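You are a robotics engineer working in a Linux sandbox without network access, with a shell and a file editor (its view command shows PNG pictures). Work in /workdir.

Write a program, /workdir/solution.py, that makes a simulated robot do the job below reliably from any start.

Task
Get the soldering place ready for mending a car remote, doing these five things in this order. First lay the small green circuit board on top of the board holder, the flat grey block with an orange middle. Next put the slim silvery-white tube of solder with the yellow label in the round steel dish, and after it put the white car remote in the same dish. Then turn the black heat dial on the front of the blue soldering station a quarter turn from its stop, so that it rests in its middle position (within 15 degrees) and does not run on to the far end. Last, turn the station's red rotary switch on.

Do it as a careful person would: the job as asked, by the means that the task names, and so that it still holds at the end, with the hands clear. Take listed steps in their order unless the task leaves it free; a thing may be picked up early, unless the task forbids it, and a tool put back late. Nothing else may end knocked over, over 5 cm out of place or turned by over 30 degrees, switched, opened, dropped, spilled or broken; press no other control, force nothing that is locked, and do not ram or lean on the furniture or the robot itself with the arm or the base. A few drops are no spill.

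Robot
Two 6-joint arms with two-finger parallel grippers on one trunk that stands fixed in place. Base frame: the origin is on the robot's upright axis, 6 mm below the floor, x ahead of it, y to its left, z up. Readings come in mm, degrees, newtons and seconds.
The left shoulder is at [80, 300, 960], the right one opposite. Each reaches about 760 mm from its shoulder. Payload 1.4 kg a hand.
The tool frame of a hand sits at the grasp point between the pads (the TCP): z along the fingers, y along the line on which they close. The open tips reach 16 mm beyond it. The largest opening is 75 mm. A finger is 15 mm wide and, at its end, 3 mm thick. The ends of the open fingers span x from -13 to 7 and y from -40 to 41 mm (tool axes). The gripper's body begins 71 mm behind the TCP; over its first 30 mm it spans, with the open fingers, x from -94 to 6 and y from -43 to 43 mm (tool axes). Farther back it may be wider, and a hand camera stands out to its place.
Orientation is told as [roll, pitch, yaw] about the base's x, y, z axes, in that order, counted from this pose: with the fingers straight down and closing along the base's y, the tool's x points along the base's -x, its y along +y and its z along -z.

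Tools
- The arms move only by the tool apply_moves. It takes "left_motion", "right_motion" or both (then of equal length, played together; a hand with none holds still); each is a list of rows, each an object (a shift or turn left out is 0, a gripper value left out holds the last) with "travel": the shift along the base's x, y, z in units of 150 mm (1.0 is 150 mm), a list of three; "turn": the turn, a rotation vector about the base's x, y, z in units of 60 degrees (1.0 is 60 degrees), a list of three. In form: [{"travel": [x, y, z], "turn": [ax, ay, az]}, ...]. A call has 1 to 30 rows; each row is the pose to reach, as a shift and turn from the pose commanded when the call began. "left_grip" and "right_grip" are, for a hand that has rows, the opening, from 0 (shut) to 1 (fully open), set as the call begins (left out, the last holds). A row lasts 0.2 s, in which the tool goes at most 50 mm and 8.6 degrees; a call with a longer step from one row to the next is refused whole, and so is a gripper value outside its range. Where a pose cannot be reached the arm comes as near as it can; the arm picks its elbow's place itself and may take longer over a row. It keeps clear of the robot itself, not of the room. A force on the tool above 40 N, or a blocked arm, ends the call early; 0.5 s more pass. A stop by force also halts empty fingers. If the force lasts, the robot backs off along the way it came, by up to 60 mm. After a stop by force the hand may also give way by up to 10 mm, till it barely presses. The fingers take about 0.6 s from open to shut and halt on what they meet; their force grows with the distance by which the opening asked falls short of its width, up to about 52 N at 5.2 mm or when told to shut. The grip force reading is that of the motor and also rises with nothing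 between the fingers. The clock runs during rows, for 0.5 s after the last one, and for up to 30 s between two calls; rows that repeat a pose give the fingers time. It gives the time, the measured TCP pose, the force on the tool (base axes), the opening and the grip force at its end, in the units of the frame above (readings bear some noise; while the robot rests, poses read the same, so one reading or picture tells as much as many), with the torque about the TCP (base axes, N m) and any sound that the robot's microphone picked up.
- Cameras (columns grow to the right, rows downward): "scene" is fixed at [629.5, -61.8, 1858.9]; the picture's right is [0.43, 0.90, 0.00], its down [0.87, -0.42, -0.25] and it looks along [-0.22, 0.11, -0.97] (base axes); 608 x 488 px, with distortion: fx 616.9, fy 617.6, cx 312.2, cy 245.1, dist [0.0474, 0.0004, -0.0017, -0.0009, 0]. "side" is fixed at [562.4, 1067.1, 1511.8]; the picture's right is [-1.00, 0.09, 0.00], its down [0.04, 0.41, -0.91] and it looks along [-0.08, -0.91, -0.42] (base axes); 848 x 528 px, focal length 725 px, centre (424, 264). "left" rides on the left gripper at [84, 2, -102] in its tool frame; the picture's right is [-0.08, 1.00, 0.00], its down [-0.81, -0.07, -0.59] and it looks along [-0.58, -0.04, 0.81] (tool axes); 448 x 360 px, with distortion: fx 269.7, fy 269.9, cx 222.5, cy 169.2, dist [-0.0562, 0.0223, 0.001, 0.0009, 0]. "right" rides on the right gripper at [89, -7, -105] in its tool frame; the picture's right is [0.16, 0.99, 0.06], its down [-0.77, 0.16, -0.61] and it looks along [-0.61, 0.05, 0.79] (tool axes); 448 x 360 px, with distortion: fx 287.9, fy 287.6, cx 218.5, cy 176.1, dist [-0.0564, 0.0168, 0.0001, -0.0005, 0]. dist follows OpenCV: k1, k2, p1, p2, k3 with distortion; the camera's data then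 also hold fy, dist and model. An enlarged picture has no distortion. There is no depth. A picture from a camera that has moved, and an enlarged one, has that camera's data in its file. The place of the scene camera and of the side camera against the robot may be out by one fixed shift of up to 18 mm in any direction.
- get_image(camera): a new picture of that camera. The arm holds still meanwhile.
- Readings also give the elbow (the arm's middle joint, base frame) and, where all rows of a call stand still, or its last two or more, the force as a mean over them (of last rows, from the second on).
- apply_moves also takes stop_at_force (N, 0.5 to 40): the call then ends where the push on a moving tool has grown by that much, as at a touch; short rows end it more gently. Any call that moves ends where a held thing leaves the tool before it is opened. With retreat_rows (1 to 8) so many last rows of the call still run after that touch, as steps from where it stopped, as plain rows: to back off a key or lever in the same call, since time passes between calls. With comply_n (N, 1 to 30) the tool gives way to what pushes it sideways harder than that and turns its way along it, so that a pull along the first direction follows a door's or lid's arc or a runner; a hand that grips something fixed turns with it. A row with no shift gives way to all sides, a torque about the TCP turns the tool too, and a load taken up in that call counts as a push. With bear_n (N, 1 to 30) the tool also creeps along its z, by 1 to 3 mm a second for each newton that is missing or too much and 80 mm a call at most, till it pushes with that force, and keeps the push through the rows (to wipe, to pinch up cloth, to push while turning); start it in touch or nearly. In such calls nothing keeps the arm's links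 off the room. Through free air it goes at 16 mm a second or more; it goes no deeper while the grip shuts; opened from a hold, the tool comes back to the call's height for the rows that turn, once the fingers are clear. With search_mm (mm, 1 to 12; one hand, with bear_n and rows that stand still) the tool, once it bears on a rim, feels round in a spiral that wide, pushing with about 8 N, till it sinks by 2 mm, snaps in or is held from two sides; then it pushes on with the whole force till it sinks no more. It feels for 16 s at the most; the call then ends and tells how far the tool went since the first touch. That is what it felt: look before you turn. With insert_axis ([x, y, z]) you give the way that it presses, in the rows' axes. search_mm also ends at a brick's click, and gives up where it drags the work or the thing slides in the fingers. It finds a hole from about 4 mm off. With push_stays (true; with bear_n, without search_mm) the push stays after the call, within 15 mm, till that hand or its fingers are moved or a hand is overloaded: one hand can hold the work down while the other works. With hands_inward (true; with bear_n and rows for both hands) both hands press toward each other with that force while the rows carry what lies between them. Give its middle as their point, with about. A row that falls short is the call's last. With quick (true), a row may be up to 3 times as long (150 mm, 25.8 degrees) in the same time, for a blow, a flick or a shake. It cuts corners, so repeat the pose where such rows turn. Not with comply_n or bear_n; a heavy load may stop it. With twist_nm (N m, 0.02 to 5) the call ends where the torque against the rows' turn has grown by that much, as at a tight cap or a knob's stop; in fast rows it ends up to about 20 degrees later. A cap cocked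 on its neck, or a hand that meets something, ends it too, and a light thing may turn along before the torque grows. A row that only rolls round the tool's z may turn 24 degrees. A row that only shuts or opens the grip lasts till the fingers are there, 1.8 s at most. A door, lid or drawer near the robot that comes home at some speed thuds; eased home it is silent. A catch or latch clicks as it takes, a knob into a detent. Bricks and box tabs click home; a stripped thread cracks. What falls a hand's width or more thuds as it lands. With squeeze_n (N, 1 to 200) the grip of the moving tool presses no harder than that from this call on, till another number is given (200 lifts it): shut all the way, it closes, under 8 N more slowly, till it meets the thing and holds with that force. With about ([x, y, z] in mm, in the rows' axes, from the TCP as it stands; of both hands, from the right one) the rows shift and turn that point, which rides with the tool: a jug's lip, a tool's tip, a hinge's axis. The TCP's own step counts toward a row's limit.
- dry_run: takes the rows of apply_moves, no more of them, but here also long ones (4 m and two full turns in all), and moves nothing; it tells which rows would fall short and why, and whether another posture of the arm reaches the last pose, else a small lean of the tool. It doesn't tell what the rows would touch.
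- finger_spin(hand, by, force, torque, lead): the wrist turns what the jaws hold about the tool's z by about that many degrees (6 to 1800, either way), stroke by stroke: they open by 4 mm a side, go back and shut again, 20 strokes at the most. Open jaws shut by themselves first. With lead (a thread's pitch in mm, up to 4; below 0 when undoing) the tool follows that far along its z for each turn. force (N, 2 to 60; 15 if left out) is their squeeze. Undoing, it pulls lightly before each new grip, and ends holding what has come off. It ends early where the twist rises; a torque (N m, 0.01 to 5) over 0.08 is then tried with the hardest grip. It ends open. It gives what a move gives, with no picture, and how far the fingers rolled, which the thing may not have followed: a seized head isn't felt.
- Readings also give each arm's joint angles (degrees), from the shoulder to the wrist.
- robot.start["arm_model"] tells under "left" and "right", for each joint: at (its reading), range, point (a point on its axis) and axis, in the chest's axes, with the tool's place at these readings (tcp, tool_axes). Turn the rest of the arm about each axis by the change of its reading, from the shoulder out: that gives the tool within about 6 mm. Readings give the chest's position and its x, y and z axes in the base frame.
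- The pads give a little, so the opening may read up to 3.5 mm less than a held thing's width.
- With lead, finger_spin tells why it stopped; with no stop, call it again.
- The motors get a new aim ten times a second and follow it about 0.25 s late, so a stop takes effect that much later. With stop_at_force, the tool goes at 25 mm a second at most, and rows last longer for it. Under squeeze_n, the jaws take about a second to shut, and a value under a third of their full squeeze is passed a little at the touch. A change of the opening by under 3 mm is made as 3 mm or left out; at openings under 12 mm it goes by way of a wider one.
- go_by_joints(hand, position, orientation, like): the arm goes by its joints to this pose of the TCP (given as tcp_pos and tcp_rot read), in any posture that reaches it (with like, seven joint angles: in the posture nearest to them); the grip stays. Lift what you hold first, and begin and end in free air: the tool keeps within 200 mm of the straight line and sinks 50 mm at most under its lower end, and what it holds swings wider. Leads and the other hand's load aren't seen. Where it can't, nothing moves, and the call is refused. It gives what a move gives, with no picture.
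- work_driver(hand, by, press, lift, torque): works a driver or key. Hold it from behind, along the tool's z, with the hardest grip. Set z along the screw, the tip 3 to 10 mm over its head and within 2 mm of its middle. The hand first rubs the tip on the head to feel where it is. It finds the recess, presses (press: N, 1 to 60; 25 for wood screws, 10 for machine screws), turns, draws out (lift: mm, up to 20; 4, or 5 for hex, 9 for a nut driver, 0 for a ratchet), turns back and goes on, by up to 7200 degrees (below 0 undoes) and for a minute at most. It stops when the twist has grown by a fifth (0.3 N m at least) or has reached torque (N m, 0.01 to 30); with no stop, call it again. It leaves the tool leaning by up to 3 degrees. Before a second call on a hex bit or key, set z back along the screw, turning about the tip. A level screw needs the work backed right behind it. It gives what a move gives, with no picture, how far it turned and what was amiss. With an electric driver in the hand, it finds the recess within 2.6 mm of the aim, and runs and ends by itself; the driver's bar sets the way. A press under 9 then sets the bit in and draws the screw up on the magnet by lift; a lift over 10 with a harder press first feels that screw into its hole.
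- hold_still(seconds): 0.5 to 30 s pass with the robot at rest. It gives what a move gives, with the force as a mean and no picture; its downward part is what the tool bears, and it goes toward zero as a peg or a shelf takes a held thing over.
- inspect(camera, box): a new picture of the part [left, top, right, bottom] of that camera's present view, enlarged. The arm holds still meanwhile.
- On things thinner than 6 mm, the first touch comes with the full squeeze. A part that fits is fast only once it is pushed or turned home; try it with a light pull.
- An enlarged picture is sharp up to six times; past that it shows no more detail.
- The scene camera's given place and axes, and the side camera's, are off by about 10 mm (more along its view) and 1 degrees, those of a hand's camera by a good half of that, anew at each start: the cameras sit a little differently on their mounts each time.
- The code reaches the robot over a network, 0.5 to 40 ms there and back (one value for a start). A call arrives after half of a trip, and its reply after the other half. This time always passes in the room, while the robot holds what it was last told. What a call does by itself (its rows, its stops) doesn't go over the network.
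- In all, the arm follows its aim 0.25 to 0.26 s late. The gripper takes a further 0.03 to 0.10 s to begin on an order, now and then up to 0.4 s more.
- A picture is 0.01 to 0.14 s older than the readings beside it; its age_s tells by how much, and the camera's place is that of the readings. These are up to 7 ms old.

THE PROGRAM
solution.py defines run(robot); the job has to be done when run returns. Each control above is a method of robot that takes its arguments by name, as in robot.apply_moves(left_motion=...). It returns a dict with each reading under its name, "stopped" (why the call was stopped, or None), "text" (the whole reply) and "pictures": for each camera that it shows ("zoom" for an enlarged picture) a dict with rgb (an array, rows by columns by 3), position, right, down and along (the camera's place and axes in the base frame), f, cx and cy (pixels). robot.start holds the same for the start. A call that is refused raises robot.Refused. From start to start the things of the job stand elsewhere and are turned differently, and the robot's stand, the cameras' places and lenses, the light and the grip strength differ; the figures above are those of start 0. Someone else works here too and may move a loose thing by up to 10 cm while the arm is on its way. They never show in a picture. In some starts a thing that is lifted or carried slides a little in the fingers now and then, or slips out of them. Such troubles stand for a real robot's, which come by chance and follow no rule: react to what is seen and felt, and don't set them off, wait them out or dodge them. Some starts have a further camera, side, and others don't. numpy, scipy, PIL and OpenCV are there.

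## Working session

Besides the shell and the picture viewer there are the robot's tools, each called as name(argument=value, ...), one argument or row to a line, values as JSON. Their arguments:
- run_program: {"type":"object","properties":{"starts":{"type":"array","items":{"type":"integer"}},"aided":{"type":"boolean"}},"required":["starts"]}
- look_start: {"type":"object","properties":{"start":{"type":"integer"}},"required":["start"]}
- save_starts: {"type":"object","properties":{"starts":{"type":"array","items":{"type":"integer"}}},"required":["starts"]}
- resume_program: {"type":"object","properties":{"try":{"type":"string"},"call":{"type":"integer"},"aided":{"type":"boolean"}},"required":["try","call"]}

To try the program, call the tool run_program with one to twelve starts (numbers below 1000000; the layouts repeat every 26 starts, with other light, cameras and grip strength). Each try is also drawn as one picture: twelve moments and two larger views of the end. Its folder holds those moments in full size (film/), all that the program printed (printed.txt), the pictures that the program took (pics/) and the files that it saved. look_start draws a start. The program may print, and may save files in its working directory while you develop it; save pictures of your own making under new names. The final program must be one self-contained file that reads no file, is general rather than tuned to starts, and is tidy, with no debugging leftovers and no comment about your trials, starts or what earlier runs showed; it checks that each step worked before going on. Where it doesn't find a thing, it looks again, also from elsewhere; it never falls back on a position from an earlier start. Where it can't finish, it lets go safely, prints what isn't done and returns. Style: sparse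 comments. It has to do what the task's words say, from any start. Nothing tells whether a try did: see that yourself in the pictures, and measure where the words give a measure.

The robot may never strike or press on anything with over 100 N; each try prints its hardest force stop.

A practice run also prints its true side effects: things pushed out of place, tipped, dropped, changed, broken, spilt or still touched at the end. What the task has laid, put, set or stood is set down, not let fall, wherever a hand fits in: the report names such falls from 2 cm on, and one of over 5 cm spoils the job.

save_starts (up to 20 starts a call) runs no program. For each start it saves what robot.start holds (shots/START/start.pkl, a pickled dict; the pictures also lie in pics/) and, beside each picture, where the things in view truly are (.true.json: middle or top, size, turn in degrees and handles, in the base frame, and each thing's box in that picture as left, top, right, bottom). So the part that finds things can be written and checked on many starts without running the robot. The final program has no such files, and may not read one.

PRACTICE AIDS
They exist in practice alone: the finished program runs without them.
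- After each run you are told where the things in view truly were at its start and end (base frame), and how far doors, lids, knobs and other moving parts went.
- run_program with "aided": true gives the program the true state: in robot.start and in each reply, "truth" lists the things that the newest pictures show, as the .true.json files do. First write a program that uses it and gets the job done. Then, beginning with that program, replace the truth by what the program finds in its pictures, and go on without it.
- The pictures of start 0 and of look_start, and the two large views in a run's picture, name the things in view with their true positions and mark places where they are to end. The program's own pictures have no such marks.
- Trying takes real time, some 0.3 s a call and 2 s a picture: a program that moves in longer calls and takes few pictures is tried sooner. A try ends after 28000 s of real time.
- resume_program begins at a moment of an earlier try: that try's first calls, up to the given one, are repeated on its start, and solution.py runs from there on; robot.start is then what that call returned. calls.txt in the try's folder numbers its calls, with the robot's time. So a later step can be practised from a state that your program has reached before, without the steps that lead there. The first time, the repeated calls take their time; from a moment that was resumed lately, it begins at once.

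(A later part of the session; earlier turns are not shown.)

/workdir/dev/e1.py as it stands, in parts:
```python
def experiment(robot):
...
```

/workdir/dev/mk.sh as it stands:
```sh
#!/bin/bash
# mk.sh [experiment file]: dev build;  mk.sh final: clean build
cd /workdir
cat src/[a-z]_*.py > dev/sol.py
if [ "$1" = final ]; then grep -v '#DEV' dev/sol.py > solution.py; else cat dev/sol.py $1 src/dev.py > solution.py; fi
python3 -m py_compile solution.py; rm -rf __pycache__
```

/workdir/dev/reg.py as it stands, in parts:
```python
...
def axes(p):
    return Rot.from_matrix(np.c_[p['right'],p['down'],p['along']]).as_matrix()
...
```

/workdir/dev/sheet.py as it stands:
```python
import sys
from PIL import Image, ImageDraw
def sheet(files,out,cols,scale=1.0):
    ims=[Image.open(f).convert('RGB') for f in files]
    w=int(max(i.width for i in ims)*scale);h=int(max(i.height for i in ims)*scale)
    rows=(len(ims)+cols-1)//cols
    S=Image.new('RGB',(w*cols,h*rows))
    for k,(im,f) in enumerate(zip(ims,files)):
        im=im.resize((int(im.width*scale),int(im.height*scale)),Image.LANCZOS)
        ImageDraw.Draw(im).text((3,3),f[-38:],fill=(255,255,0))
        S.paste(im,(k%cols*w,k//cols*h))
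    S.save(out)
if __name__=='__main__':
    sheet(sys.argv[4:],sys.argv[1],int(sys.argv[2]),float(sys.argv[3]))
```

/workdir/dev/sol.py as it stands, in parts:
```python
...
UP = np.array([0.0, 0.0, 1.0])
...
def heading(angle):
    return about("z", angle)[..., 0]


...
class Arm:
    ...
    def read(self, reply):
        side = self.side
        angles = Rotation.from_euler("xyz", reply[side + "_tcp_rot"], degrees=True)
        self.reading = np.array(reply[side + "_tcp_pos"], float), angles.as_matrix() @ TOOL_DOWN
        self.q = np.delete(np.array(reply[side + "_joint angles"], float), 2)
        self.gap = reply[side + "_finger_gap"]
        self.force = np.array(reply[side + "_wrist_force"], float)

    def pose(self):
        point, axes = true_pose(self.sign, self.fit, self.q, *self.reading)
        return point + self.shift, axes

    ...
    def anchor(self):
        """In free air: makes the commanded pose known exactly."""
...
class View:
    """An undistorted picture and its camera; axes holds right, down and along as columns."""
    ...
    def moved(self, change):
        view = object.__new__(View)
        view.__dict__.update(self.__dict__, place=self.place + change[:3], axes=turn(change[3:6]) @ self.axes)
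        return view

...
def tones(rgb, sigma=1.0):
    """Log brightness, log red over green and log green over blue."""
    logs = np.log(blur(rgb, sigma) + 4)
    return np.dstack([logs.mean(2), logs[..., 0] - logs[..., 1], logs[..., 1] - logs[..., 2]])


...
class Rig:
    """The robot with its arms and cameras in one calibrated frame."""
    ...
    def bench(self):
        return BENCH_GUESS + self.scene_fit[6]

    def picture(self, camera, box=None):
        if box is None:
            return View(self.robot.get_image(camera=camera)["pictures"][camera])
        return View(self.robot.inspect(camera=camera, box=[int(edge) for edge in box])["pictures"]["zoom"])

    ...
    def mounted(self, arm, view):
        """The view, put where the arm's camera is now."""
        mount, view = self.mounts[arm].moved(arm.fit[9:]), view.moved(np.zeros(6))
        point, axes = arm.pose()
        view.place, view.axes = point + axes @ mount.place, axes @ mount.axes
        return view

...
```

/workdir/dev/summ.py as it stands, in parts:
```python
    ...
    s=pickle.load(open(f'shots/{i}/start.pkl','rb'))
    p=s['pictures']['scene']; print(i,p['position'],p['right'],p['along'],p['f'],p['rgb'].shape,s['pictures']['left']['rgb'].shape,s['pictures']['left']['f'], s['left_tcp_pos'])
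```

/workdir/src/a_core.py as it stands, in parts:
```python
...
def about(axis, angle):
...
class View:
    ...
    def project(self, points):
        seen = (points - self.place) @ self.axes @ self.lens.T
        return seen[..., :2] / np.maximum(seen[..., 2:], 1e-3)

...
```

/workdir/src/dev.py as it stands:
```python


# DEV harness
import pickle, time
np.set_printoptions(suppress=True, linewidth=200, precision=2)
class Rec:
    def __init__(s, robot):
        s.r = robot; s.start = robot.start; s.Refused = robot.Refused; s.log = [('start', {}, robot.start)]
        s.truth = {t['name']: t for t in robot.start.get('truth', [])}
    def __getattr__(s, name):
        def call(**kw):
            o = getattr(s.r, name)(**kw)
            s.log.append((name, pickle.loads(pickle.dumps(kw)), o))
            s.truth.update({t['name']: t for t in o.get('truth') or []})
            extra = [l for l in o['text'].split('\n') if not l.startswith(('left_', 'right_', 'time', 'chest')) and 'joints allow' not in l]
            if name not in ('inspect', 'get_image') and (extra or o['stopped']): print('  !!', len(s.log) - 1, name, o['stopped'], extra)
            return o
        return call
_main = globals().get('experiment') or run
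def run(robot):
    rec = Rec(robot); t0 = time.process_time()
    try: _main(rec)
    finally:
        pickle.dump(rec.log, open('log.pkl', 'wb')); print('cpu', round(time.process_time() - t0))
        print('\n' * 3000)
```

View /tmp/a.png

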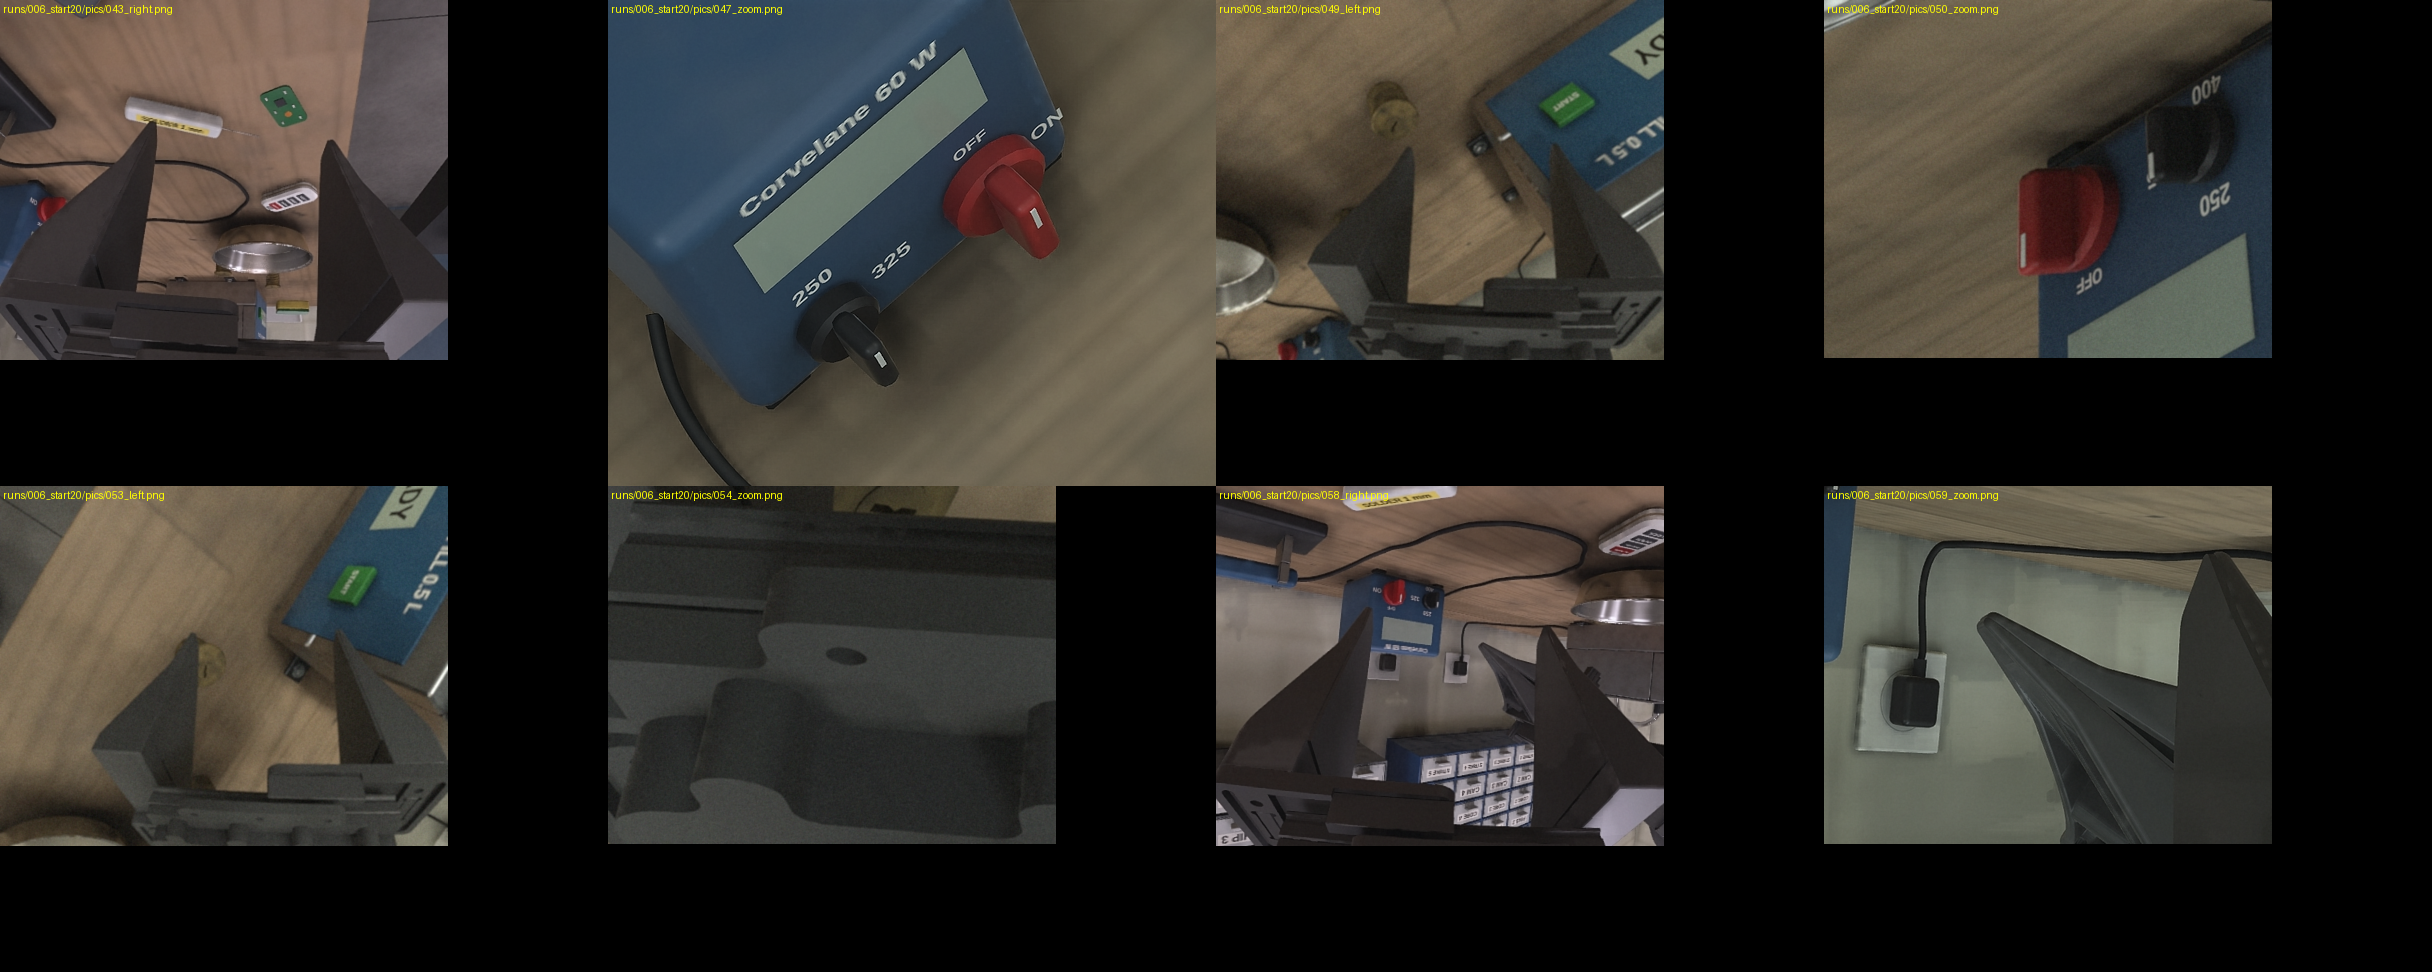

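```bash
cd /workdir; sed -i "s/'time', 'chest')/'time', 'chest', 'stops so far', 'stopped in')/" src/dev.py; P=runs/006_start5/pics; ls $P/*.png | tail -20 | xargs -n1 basename | tr '\n' ' '; python3 dev/sheet.py /tmp/a.png 4 0.9 $(ls $P/*.png | tail -14 | head -4); P=runs/006_start20/pics; python3 dev/sheet.py /tmp/b.png 2 0.85 $(ls $P/*.png | tail -8|head -4);  python3 dev/sheet.py /tmp/c.png 2 1 $(ls $P/*.png | tail -4); grep -A3 array runs/006_start5/printed.txt | grep array | cut -c1-50
```

```text
032_right.png 035_right.png 037_right.png 040_right.png 042_right.png 046_zoom.png 049_left.png 050_zoom.png 052_left.png 053_zoom.png 057_right.png 058_zoom.png 063_zoom.png 064_zoom.png 067_zoom.png 068_zoom.png 070_zoom.png 071_zoom.png 074_zoom.png 075_zoom.png (array([457.11, 192.79, 993.32]), array([[-1.  ,  
(array([440.15, 201.01, 989.73]), array([[-0.01,  
(array([ 604.09,  199.13, 1088.19]), array([[ 0.  
(array([ 602.71,  100.05, 1133.38]), array([[-0.01
```

View /tmp/a.png

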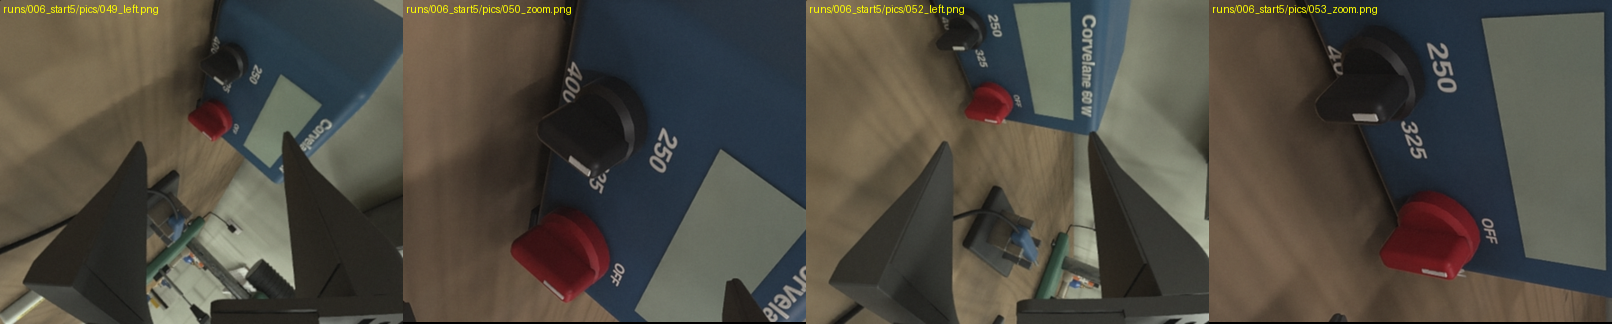

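View /tmp/b.png

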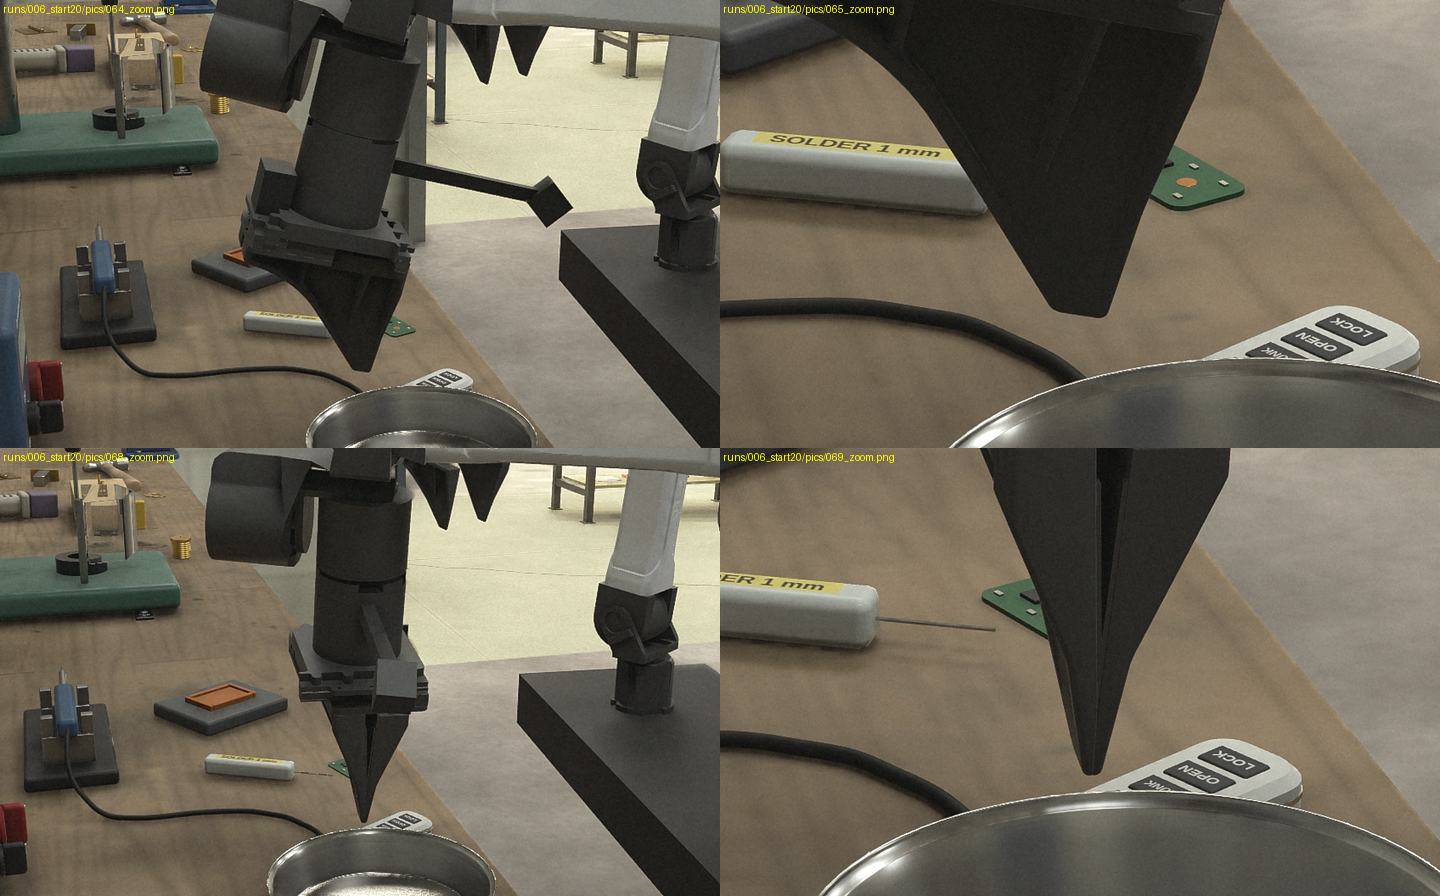

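View /tmp/c.png

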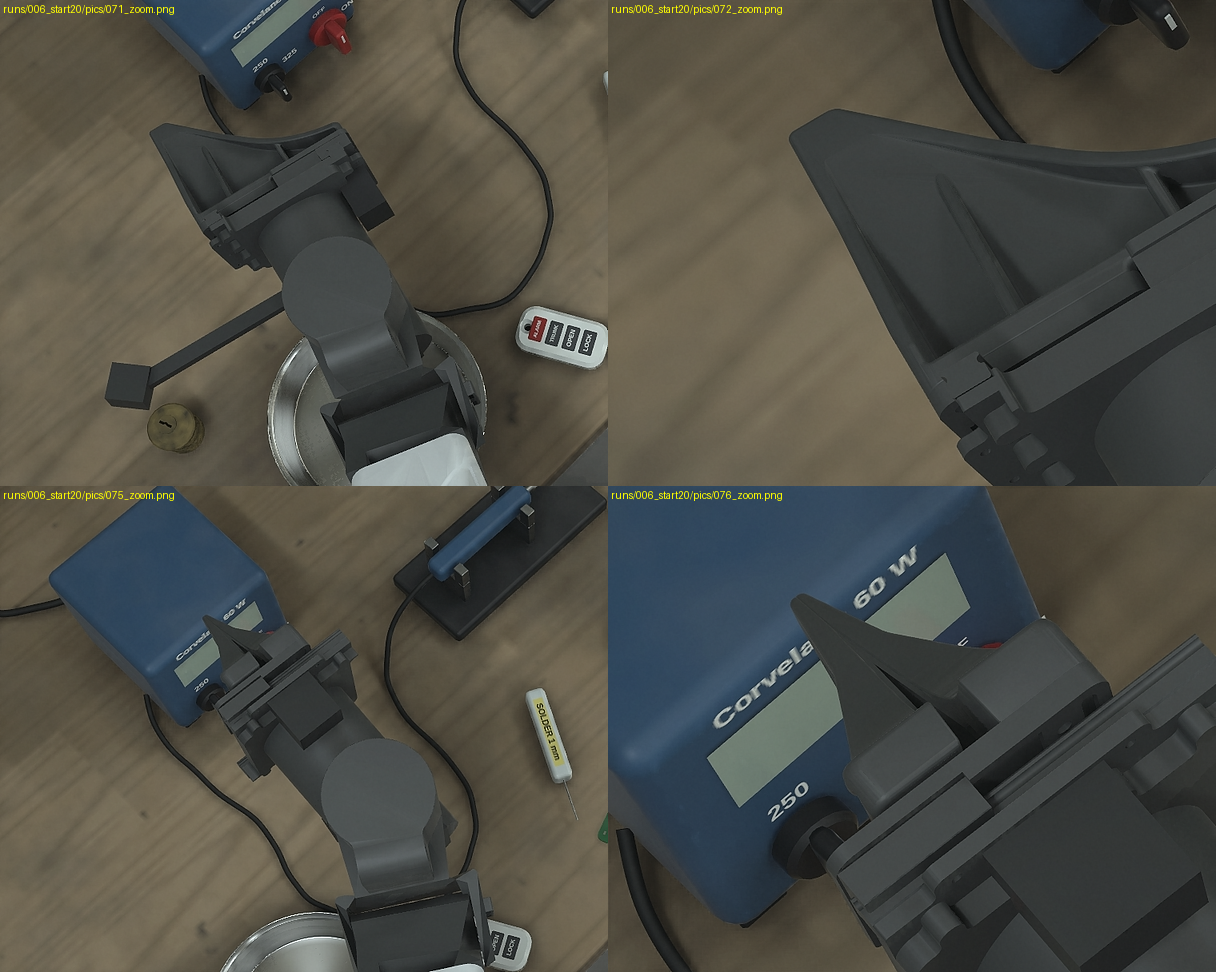

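```bash
cd /workdir; cat > dev/replay.py <<'E'
import pickle,numpy as np,io,contextlib
from sol import *
np.set_printoptions(suppress=True,linewidth=200,precision=2)
class Replay:
    Refused=KeyError
    def __init__(s,run):
        s.log=pickle.load(open(f'/workdir/runs/{run}/log.pkl','rb'));s.start=s.log[0][2];s.i=0
    def __getattr__(s,name):
        def call(**kw):
            s.i+=1
            if s.log[s.i][0]!=name: raise RuntimeError(f'replay diverged at {s.i}: {name} vs {s.log[s.i][0]}')
            return s.log[s.i][2]
        return call
def views(run,scene_fit,fits):
    """every picture of a run with its calibrated camera"""
    r=Replay(run);rig=Rig(r);rig.scene_fit=scene_fit
    for a,f in zip(rig.arms,fits): a.fit=f
    out=[]
    for i,(n,kw,o) in enumerate(r.log):
        if 'left_tcp_pos' in o:
            for a in rig.arms: a.read(o)
        if n in('get_image','inspect'):
            c=kw['camera'];v=View(list(o['pictures'].values())[0])
            if c=='scene': v=v.moved(scene_fit)
            elif c!='side': v=rig.mounted(rig.arms[c=='right'],v)
            v.cam=c;v.i=i;v.zoom=n=='inspect';v.poses=[a.pose() for a in rig.arms];v.gaps=[a.gap for a in rig.arms];v.truth={t['name']:t for t in o.get('truth') or []}
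            out.append(v)
    return rig,out
def rect(v,o,ex,ey,x0,x1,y0,y1,s,step=10):
    H=v.lens@v.axes.T@np.c_[ex/s,ey/s,o+x0*ex+y0*ey-v.place]
    im=cv2.warpPerspective(v.rgb,H,(int((x1-x0)*s),int((y1-y0)*s)),flags=cv2.INTER_LINEAR|cv2.WARP_INVERSE_MAP)
    im=np.clip(im*1.7,0,255).astype(np.uint8);g=im.copy()
    for x in range(int(np.ceil(x0/step))*step,x1,step):
        cv2.line(g,(int((x-x0)*s),0),(int((x-x0)*s),9999),(255,255,0) if x else (255,0,0));cv2.putText(im,str(x),(int((x-x0)*s),10),0,.33,(255,255,255))
    for y in range(int(np.ceil(y0/step))*step,y1,step):
        cv2.line(g,(0,int((y-y0)*s)),(9999,int((y-y0)*s)),(255,255,0) if y else (255,0,0));cv2.putText(im,str(y),(0,int((y-y0)*s)),0,.33,(255,255,255))
    return cv2.addWeighted(im,.75,g,.25,0)
def save(ims,f='/tmp/a.png',cols=None):
    cols=cols or len(ims);rows=[ims[i:i+cols] for i in range(0,len(ims),cols)]
    R=[np.hstack([np.pad(i,((0,max(j.shape[0] for j in r)-i.shape[0]),(0,2),(0,0))) for i in r]) for r in rows]
    cv2.imwrite(f,np.vstack([np.pad(r,((0,2),(0,max(j.shape[1] for j in R)-r.shape[1]),(0,0))) for r in R])[...,::-1])
E
cat > dev/v4.py <<'E'
from replay import *
run='006_start5'
st,sf,fits=pickle.load(open(f'../runs/{run}/steps.pkl','rb'))
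rig,V=views(run,sf,fits)
ims=[]
v=V[-4];p,R=v.poses[0];ims.append(rect(v,p,R[:,0],R[:,2],-130,120,-220,30,2,20))
v=V[-3];p,R=v.poses[0];ims.append(rect(v,p,R[:,0],R[:,2],-50,20,-55,25,6))
v=V[-1];p,R=v.poses[0];ims.append(rect(v,p,R[:,1],R[:,2],-35,35,-55,25,6))
K=[v for v in V if v.cam=='left' and v.zoom][:2]+[[v for v in V if v.cam=='scene'][4]]
ax=heading(-5.9);lf=heading(84.1);o=np.array([706.5,48,922.])
for v in K:
    ims.append(rect(v,o,-lf,-UP,-35,85,-50,35,4) if v.cam=='scene' else rect(v,o,ax,-UP,-45,15,-30,30,6))
save(ims,cols=3)
for run in ['006_start5','006_start20']:
    st=pickle.load(open(f'../runs/{run}/steps.pkl','rb'))[0]
    for part in (st[:40],st[40:]):
        c=np.array([s[0] for s in part]);m=np.array([s[2] for s in part]);e=(m-c)[1:];d=np.diff(m,axis=0)
        print(run,' '.join(f"j{j+1}: up {e[d[:,j]>.15,j].mean():.2f}±{e[d[:,j]>.15,j].std():.2f} dn {e[d[:,j]<-.15,j].mean():.2f}±{e[d[:,j]<-.15,j].std():.2f} |" for j in range(6)))
E
cd dev; python3 v4.py
```

```text
006_start5 j1: up -0.15±0.10 dn 0.19±0.13 | j2: up -0.68±0.18 dn 1.03±0.23 | j3: up -0.45±0.30 dn 0.41±0.24 | j4: up -0.36±0.12 dn 0.57±0.20 | j5: up nan±nan dn 0.41±0.00 | j6: up -0.35±0.03 dn 0.13±0.06 |
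006_start5 j1: up -0.27±0.11 dn 0.12±0.07 | j2: up -0.78±0.10 dn 0.98±0.12 | j3: up -0.44±0.15 dn 0.61±0.24 | j4: up -0.39±0.16 dn 0.67±0.15 | j5: up -0.38±0.13 dn 0.09±0.08 | j6: up nan±nan dn 0.14±0.00 |
006_start20 j1: up -0.41±0.08 dn -0.02±0.13 | j2: up -3.98±0.30 dn -1.65±0.28 | j3: up 6.59±0.64 dn 8.41±0.69 | j4: up -12.42±0.44 dn -11.08±0.35 | j5: up 1.90±0.08 dn 2.14±0.03 | j6: up 0.52±0.03 dn 1.06±0.08 |
006_start20 j1: up -2.89±0.12 dn -2.51±0.09 | j2: up 5.53±0.52 dn 7.14±0.42 | j3: up -11.07±1.13 dn -10.39±1.08 | j4: up 3.43±0.68 dn 3.92±0.58 | j5: up -10.64±0.07 dn -10.19±0.08 | j6: up nan±nan dn nan±nan |/workdir/dev/v4.py:18: RuntimeWarning: Mean of empty slice.
  print(run,' '.join(f"j{j+1}: up {e[d[:,j]>.15,j].mean():.2f}±{e[d[:,j]>.15,j].std():.2f} dn {e[d[:,j]<-.15,j].mean():.2f}±{e[d[:,j]<-.15,j].std():.2f} |" for j in range(6)))
numpy/_core/_methods.py:144: RuntimeWarning: invalid value encountered in scalar divide
  ret = ret.dtype.type(ret / rcount)
numpy/_core/_methods.py:222: RuntimeWarning: Degrees of freedom <= 0 for slice
  ret = _var(a, axis=axis, dtype=dtype, out=out, ddof=ddof,
numpy/_core/_methods.py:180: RuntimeWarning: invalid value encountered in divide
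  arrmean = um.true_divide(arrmean, div, out=arrmean,
numpy/_core/_methods.py:214: RuntimeWarning: invalid value encountered in scalar divide
  ret = ret.dtype.type(ret / rcount)
```

View /tmp/a.png

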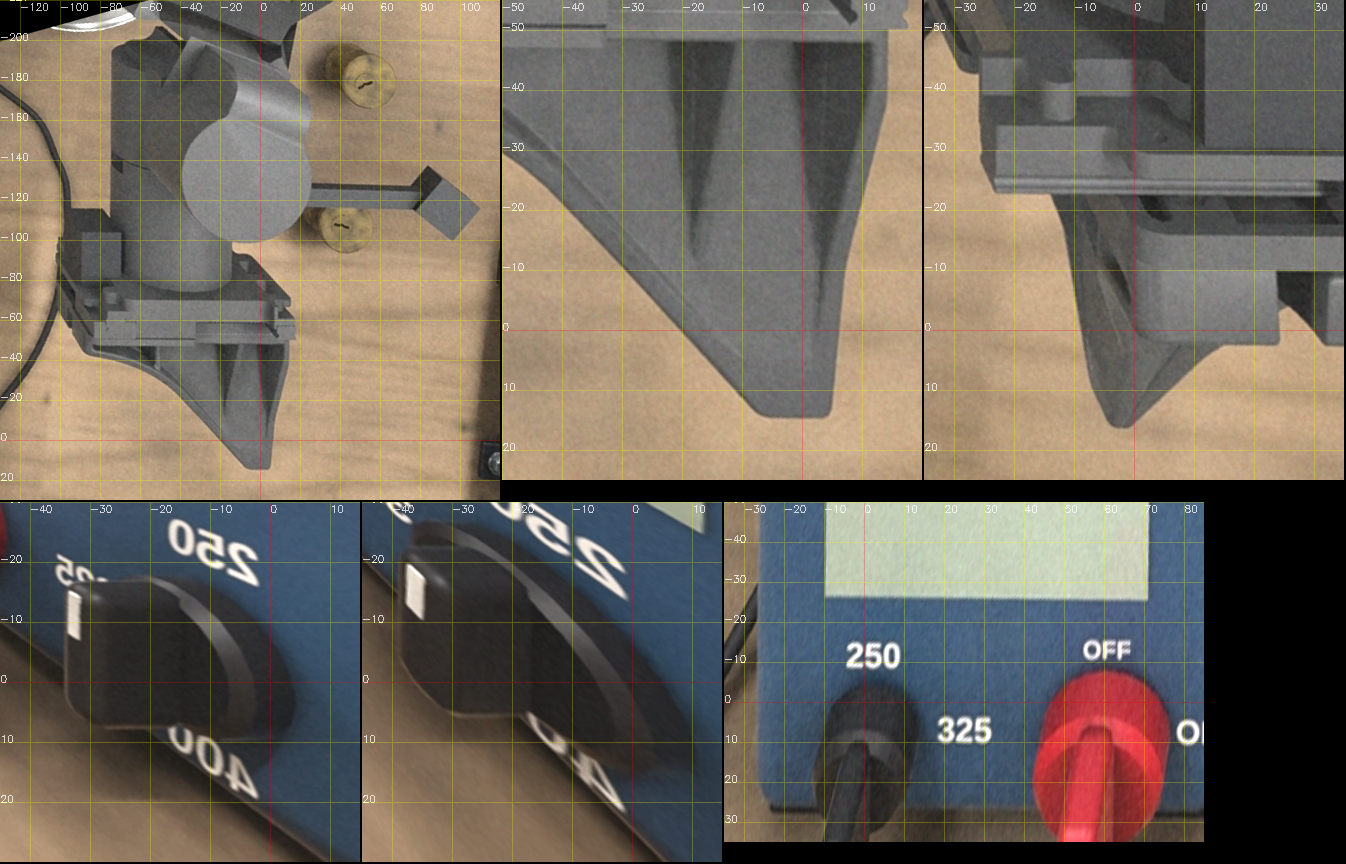

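```bash
cd /workdir
cat > dev/v5.py <<'E'
from replay import *
import json
S={}
for i in range(36):
    s=pickle.load(open(f'../shots/{i}/start.pkl','rb'));rgb=s['pictures']['scene']['rgb'];t=tones(rgb,0.7)
    T={x['name']:x for x in json.load(open(f'../shots/{i}/pics/000_scene.true.json'))['things']}
    def px(n,g=0):
        b=T[n]['box'];return t[max(0,b[1]-g):b[3]+g,max(0,b[0]-g):b[2]+g].reshape(-1,3)
    def top(p,k,f): return np.median(p[k>=np.percentile(k,100-f)],0)
    w=np.median(px('solder dispenser',15),0);S.setdefault('wood',[]).append(w)
    def add(n,v): S.setdefault(n,[]).append(np.r_[v[0]-w[0],v[1:],v[1:]-w[1:]])
    try:
        p=px('remote circuit board');add('green',top(p,-p[:,1],25))
        p=px('board holder');add('orange',top(p,p[:,1]+p[:,2],10));add('grey',top(p,-p[:,1]-p[:,2],30))
        p=px('solder dispenser');add('tube',top(p,p[:,0]-p[:,2],4));add('yellow',top(p,p[:,2]-p[:,1],2))
        p=px('car remote');add('remote',top(p,p[:,0],15))
        p=px('soldering station switch');add('red',top(p,p[:,1],25))
        p=px('soldering heat dial');add('dial',top(p,-p[:,0],20))
        p=px('soldering heat dial',25);add('blue',top(p,-p[:,1]-p[:,2],15))
        p=px('steel parts dish');add('dish',top(p,-p[:,1]-p[:,2],60))
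    except KeyError as e: print(i,e)
for k,v in S.items():
    v=np.array(v);print(f'{k:7s}','min',v.min(0),'med',np.median(v,0),'max',v.max(0),'a+b',(v[:,1]+v[:,2]).min().round(2),(v[:,1]+v[:,2]).max().round(2),'rel',(v[:,-1]+v[:,-2]).min().round(2),(v[:,-1]+v[:,-2]).max().round(2))
r=Replay('006_start20')
for i in (39,42): print(r.log[i][2]['stopped'],r.log[i][2]['left_tcp_pos'],r.log[i][2]['left_tcp_rot'],r.log[i][2]['left_wrist_force'])
E
cd dev; python3 v5.py | tr -s ' '
```

```text
wood min [4.48 0.08 0.13] med [4.64 0.15 0.26] max [4.94 0.25 0.43] a+b 0.28 0.59 rel 0.28 0.59
green min [-0.67 -0.65 0.24 -0.83 -0.01] med [-0.42 -0.51 0.39 -0.65 0.13] max [-0.15 -0.3 0.51 -0.46 0.22] a+b -0.27 0.1 rel -0.72 -0.4
orange min [-0.34 0.35 0.42 0.26 0.17] med [-0.13 0.51 0.67 0.36 0.41] max [0.04 0.64 1.23 0.44 0.91] a+b 0.77 1.73 rel 0.42 1.27
grey min [-0.39 -0.11 -0.1 -0.21 -0.34] med [-0.22 -0.01 0.01 -0.16 -0.25] max [-0.07 0.09 0.12 -0.13 -0.18] a+b -0.12 0.17 rel -0.5 -0.34
tube min [ 0.46 -0.09 -0.02 -0.2 -0.29] med [ 0.57 -0. 0.06 -0.15 -0.19] max [ 0.69 0.11 0.19 -0.1 -0.14] a+b -0.04 0.21 rel -0.47 -0.28
yellow min [-0.3 -0.04 0.28 -0.13 0.02] med [ 0.15 0.07 0.46 -0.08 0.21] max [ 0.26 0.22 0.67 -0.01 0.41] a+b 0.38 0.82 rel -0.01 0.31
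remote min [ 0.23 -0.08 -0.05 -0.19 -0.3 ] med [ 0.64 0. 0.04 -0.15 -0.21] max [ 0.74 0.1 0.16 -0.09 -0.13] a+b -0.05 0.19 rel -0.46 -0.26
red min [-0.88 0.85 -0.26 0.76 -0.51] med [-0.62 1.09 0.01 0.92 -0.23] max [-0.46 1.38 0.28 1.18 -0.02] a+b 0.8 1.48 rel 0.4 0.96
dial min [-1.34 -0.05 -0.08 -0.17 -0.3 ] med [-1.1 0.03 0.04 -0.13 -0.21] max [-0.86 0.15 0.17 -0.05 -0.13] a+b -0.07 0.31 rel -0.45 -0.22
blue min [-0.59 -0.37 -0.34 -0.48 -0.58] med [-0.25 -0.27 -0.21 -0.42 -0.46] max [-0.06 -0.14 -0.07 -0.35 -0.36] a+b -0.66 -0.27 rel -1.07 -0.77
dish min [-0.1 -0.11 -0.03 -0.2 -0.35] med [ 0.15 0.01 0.06 -0.14 -0.19] max [ 0.8 0.11 0.19 -0.09 -0.14] a+b -0.03 0.27 rel -0.54 -0.26
stopped in row 15 (left hand): the force on the tool passed its limit at 44 N (the readings are from after the stop); the commanded pose is now the measured one [439.2, 453.6, 999.8] [24.7, -12.6, -17.0] [2.0, 0.5, 0.4]
stopped in row 7 (left hand): the force on the tool passed its limit at 47 N (the readings are from after the stop); the commanded pose is now the measured one [431.5, 448.8, 986.0] [32.9, 10.9, -31.2] [-0.8, 0.9, -1.7]
```

```bash
cd /workdir; cat > dev/v6.py <<'E'
from replay import *
from scipy.optimize import minimize
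def cover(ev,hulls):
    m=np.zeros(ev.shape,np.uint8)
    for p in hulls: cv2.fillConvexPoly(m,cv2.convexHull(np.round(p*16).astype(np.int32)),255,cv2.LINE_AA,4)
    return float(cv2.multiply(ev,m,dtype=cv2.CV_32F).sum())/255
def evid(v):
    t=tones(v.rgb,1.0);w=t[...,1]+t[...,2]
    blue=np.median(t[w<np.percentile(w,3)+0.3],0)
    red=np.clip((t[...,1]-t[...,2]-0.65)/0.2,-1,1)
    white=np.clip((t[...,0]-blue[0]-0.55)/0.15,-1,1)
    dark=np.clip(np.minimum(w-0.45*(blue[1]+blue[2]),0.27-w)/0.1,-1,1)
    return [np.minimum(dark,-white).astype(np.float32),red.astype(np.float32),np.minimum(white,-red).astype(np.float32)]
A=np.radians(np.arange(0,360,15))
def knob(g,s):
    r,th,fr,hl,ht,m0,m1=g
    ring=lambda x,r:np.c_[np.full(24,x),r*np.cos(A),r*np.sin(A)]
    fin=np.array([[x,y*(ht-c),z*(hl-d)] for x,c,d in((-th,0,1.3),(-th,1.3,0),(-fr+1.3,0,1.3),(-fr+1.3,1.3,0),(-fr,1.3,1.3)) for y in(-1,1) for z in(-1,1)])
    return np.r_[ring(0,r),ring(-th+1.5,r),ring(-th,r-2)]+[0,-s,0],fin+[0,-s,0],np.array([[-fr-.3,y-s,z] for y in(-1,1) for z in(m0,m1)])
run='006_start5';st,sf,fits=pickle.load(open(f'../runs/{run}/steps.pkl','rb'));rig,V=views(run,sf,fits)
K=[v for v in V if v.cam=='left' and v.zoom][:2]+[[v for v in V if v.cam=='scene'][4]];P=[(np.array([704,48,922.]),-5.9)]*3
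run='006_start20';st,sf,fits=pickle.load(open(f'../runs/{run}/steps.pkl','rb'));rig,V=views(run,sf,fits)
K+=[v for v in V if v.cam=='left' and v.zoom][:1]+[[v for v in V if v.cam=='scene'][4]];P+=[(np.array([715,107,922.]),5.2)]*2
E=[evid(v) for v in K]
g=np.array([13,10,28,11.7,3.3,3.5,11, 16.5,10,28,15,4,6,14, 58.])
def parts(g,k,d):
    v=K[k];o=P[k][0]+v.axes[:,:2]@d[:2];R=about('z',P[k][1]+d[2]);o=o+v.axes[:,2]*d[3]
    return [[v.project(o+p@R.T) for p in kn] for kn in(knob(g[:7],0),knob(g[7:14],g[14]))]
def sc(g,k,d):
    a,b=parts(g,k,d);e=E[k];s=(K[k].lens[0,0]/np.linalg.norm(P[k][0]-K[k].place))**2
    return (cover(e[0],a[:2])+cover(e[1],b[:2])+3*cover(e[2],[a[2],b[2]]))/s-3*d[2]**2-.3*d[3]**2
D=[]
for k in range(5):
    D.append(max([np.array([x,y,0,0.]) for x in range(-12,13,3) for y in range(-12,13,3)],key=lambda d:sc(g,k,d)))
nm=lambda f,x,s:minimize(lambda x:-f(x),x,method='Nelder-Mead',options=dict(initial_simplex=np.r_[[x],x+np.eye(len(x))*s],xatol=.03,fatol=.1,maxfev=900)).x
for it in range(4):
    D=[nm(lambda d:sc(g,k,d),D[k],1) for k in range(5)]
    g=nm(lambda g:sum(sc(g,k,D[k]) for k in range(5)),g,.6);print(g)
print(D)
ims=[]
for k in range(5):
    im=np.clip(K[k].rgb*1.6,0,255).astype(np.uint8)
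    for kn in parts(g,k,D[k]):
        for p in kn: cv2.polylines(im,[cv2.convexHull(np.round(p*16).astype(np.int32))],True,(0,255,0),1,cv2.LINE_AA,4)
    pts=np.concatenate([np.concatenate(kn) for kn in parts(g,k,D[k])]);a=np.maximum(pts.min(0)-15,0).astype(int);b=(pts.max(0)+15).astype(int)
    ims.append(im[a[1]:b[1],a[0]:b[0]])
save(ims)
E
cd dev; time python3 v6.py
```

```text
[11.9  11.56 27.8  13.6   2.71  5.85  9.36 14.31  9.88 27.1  15.66  1.12  7.8  13.12 59.07]
[11.5  12.06 27.33 14.19  2.12  6.69  8.62 14.05  9.65 26.1  15.53  1.76  8.04 13.68 59.45]
[11.47 12.46 25.89 14.26  2.43  7.32  8.96 14.07  9.65 25.63 15.34  2.42  7.73 14.07 59.43]
[11.36 12.73 25.1  13.71  3.27  6.96 11.03 14.35  9.48 25.25 15.48  2.46  5.96 14.14 59.5 ]
[array([0.18, 2.42, 0.51, 6.06]), array([0.89, 1.95, 0.57, 5.6 ]), array([2.19, 1.19, 0.33, 3.08]), array([  6.15, -24.51,   2.58,  12.44]), array([-2.97, -0.84,  1.13,  2.08])]
real	0m43.722s
user	0m43.839s
sys	0m0.108s
```

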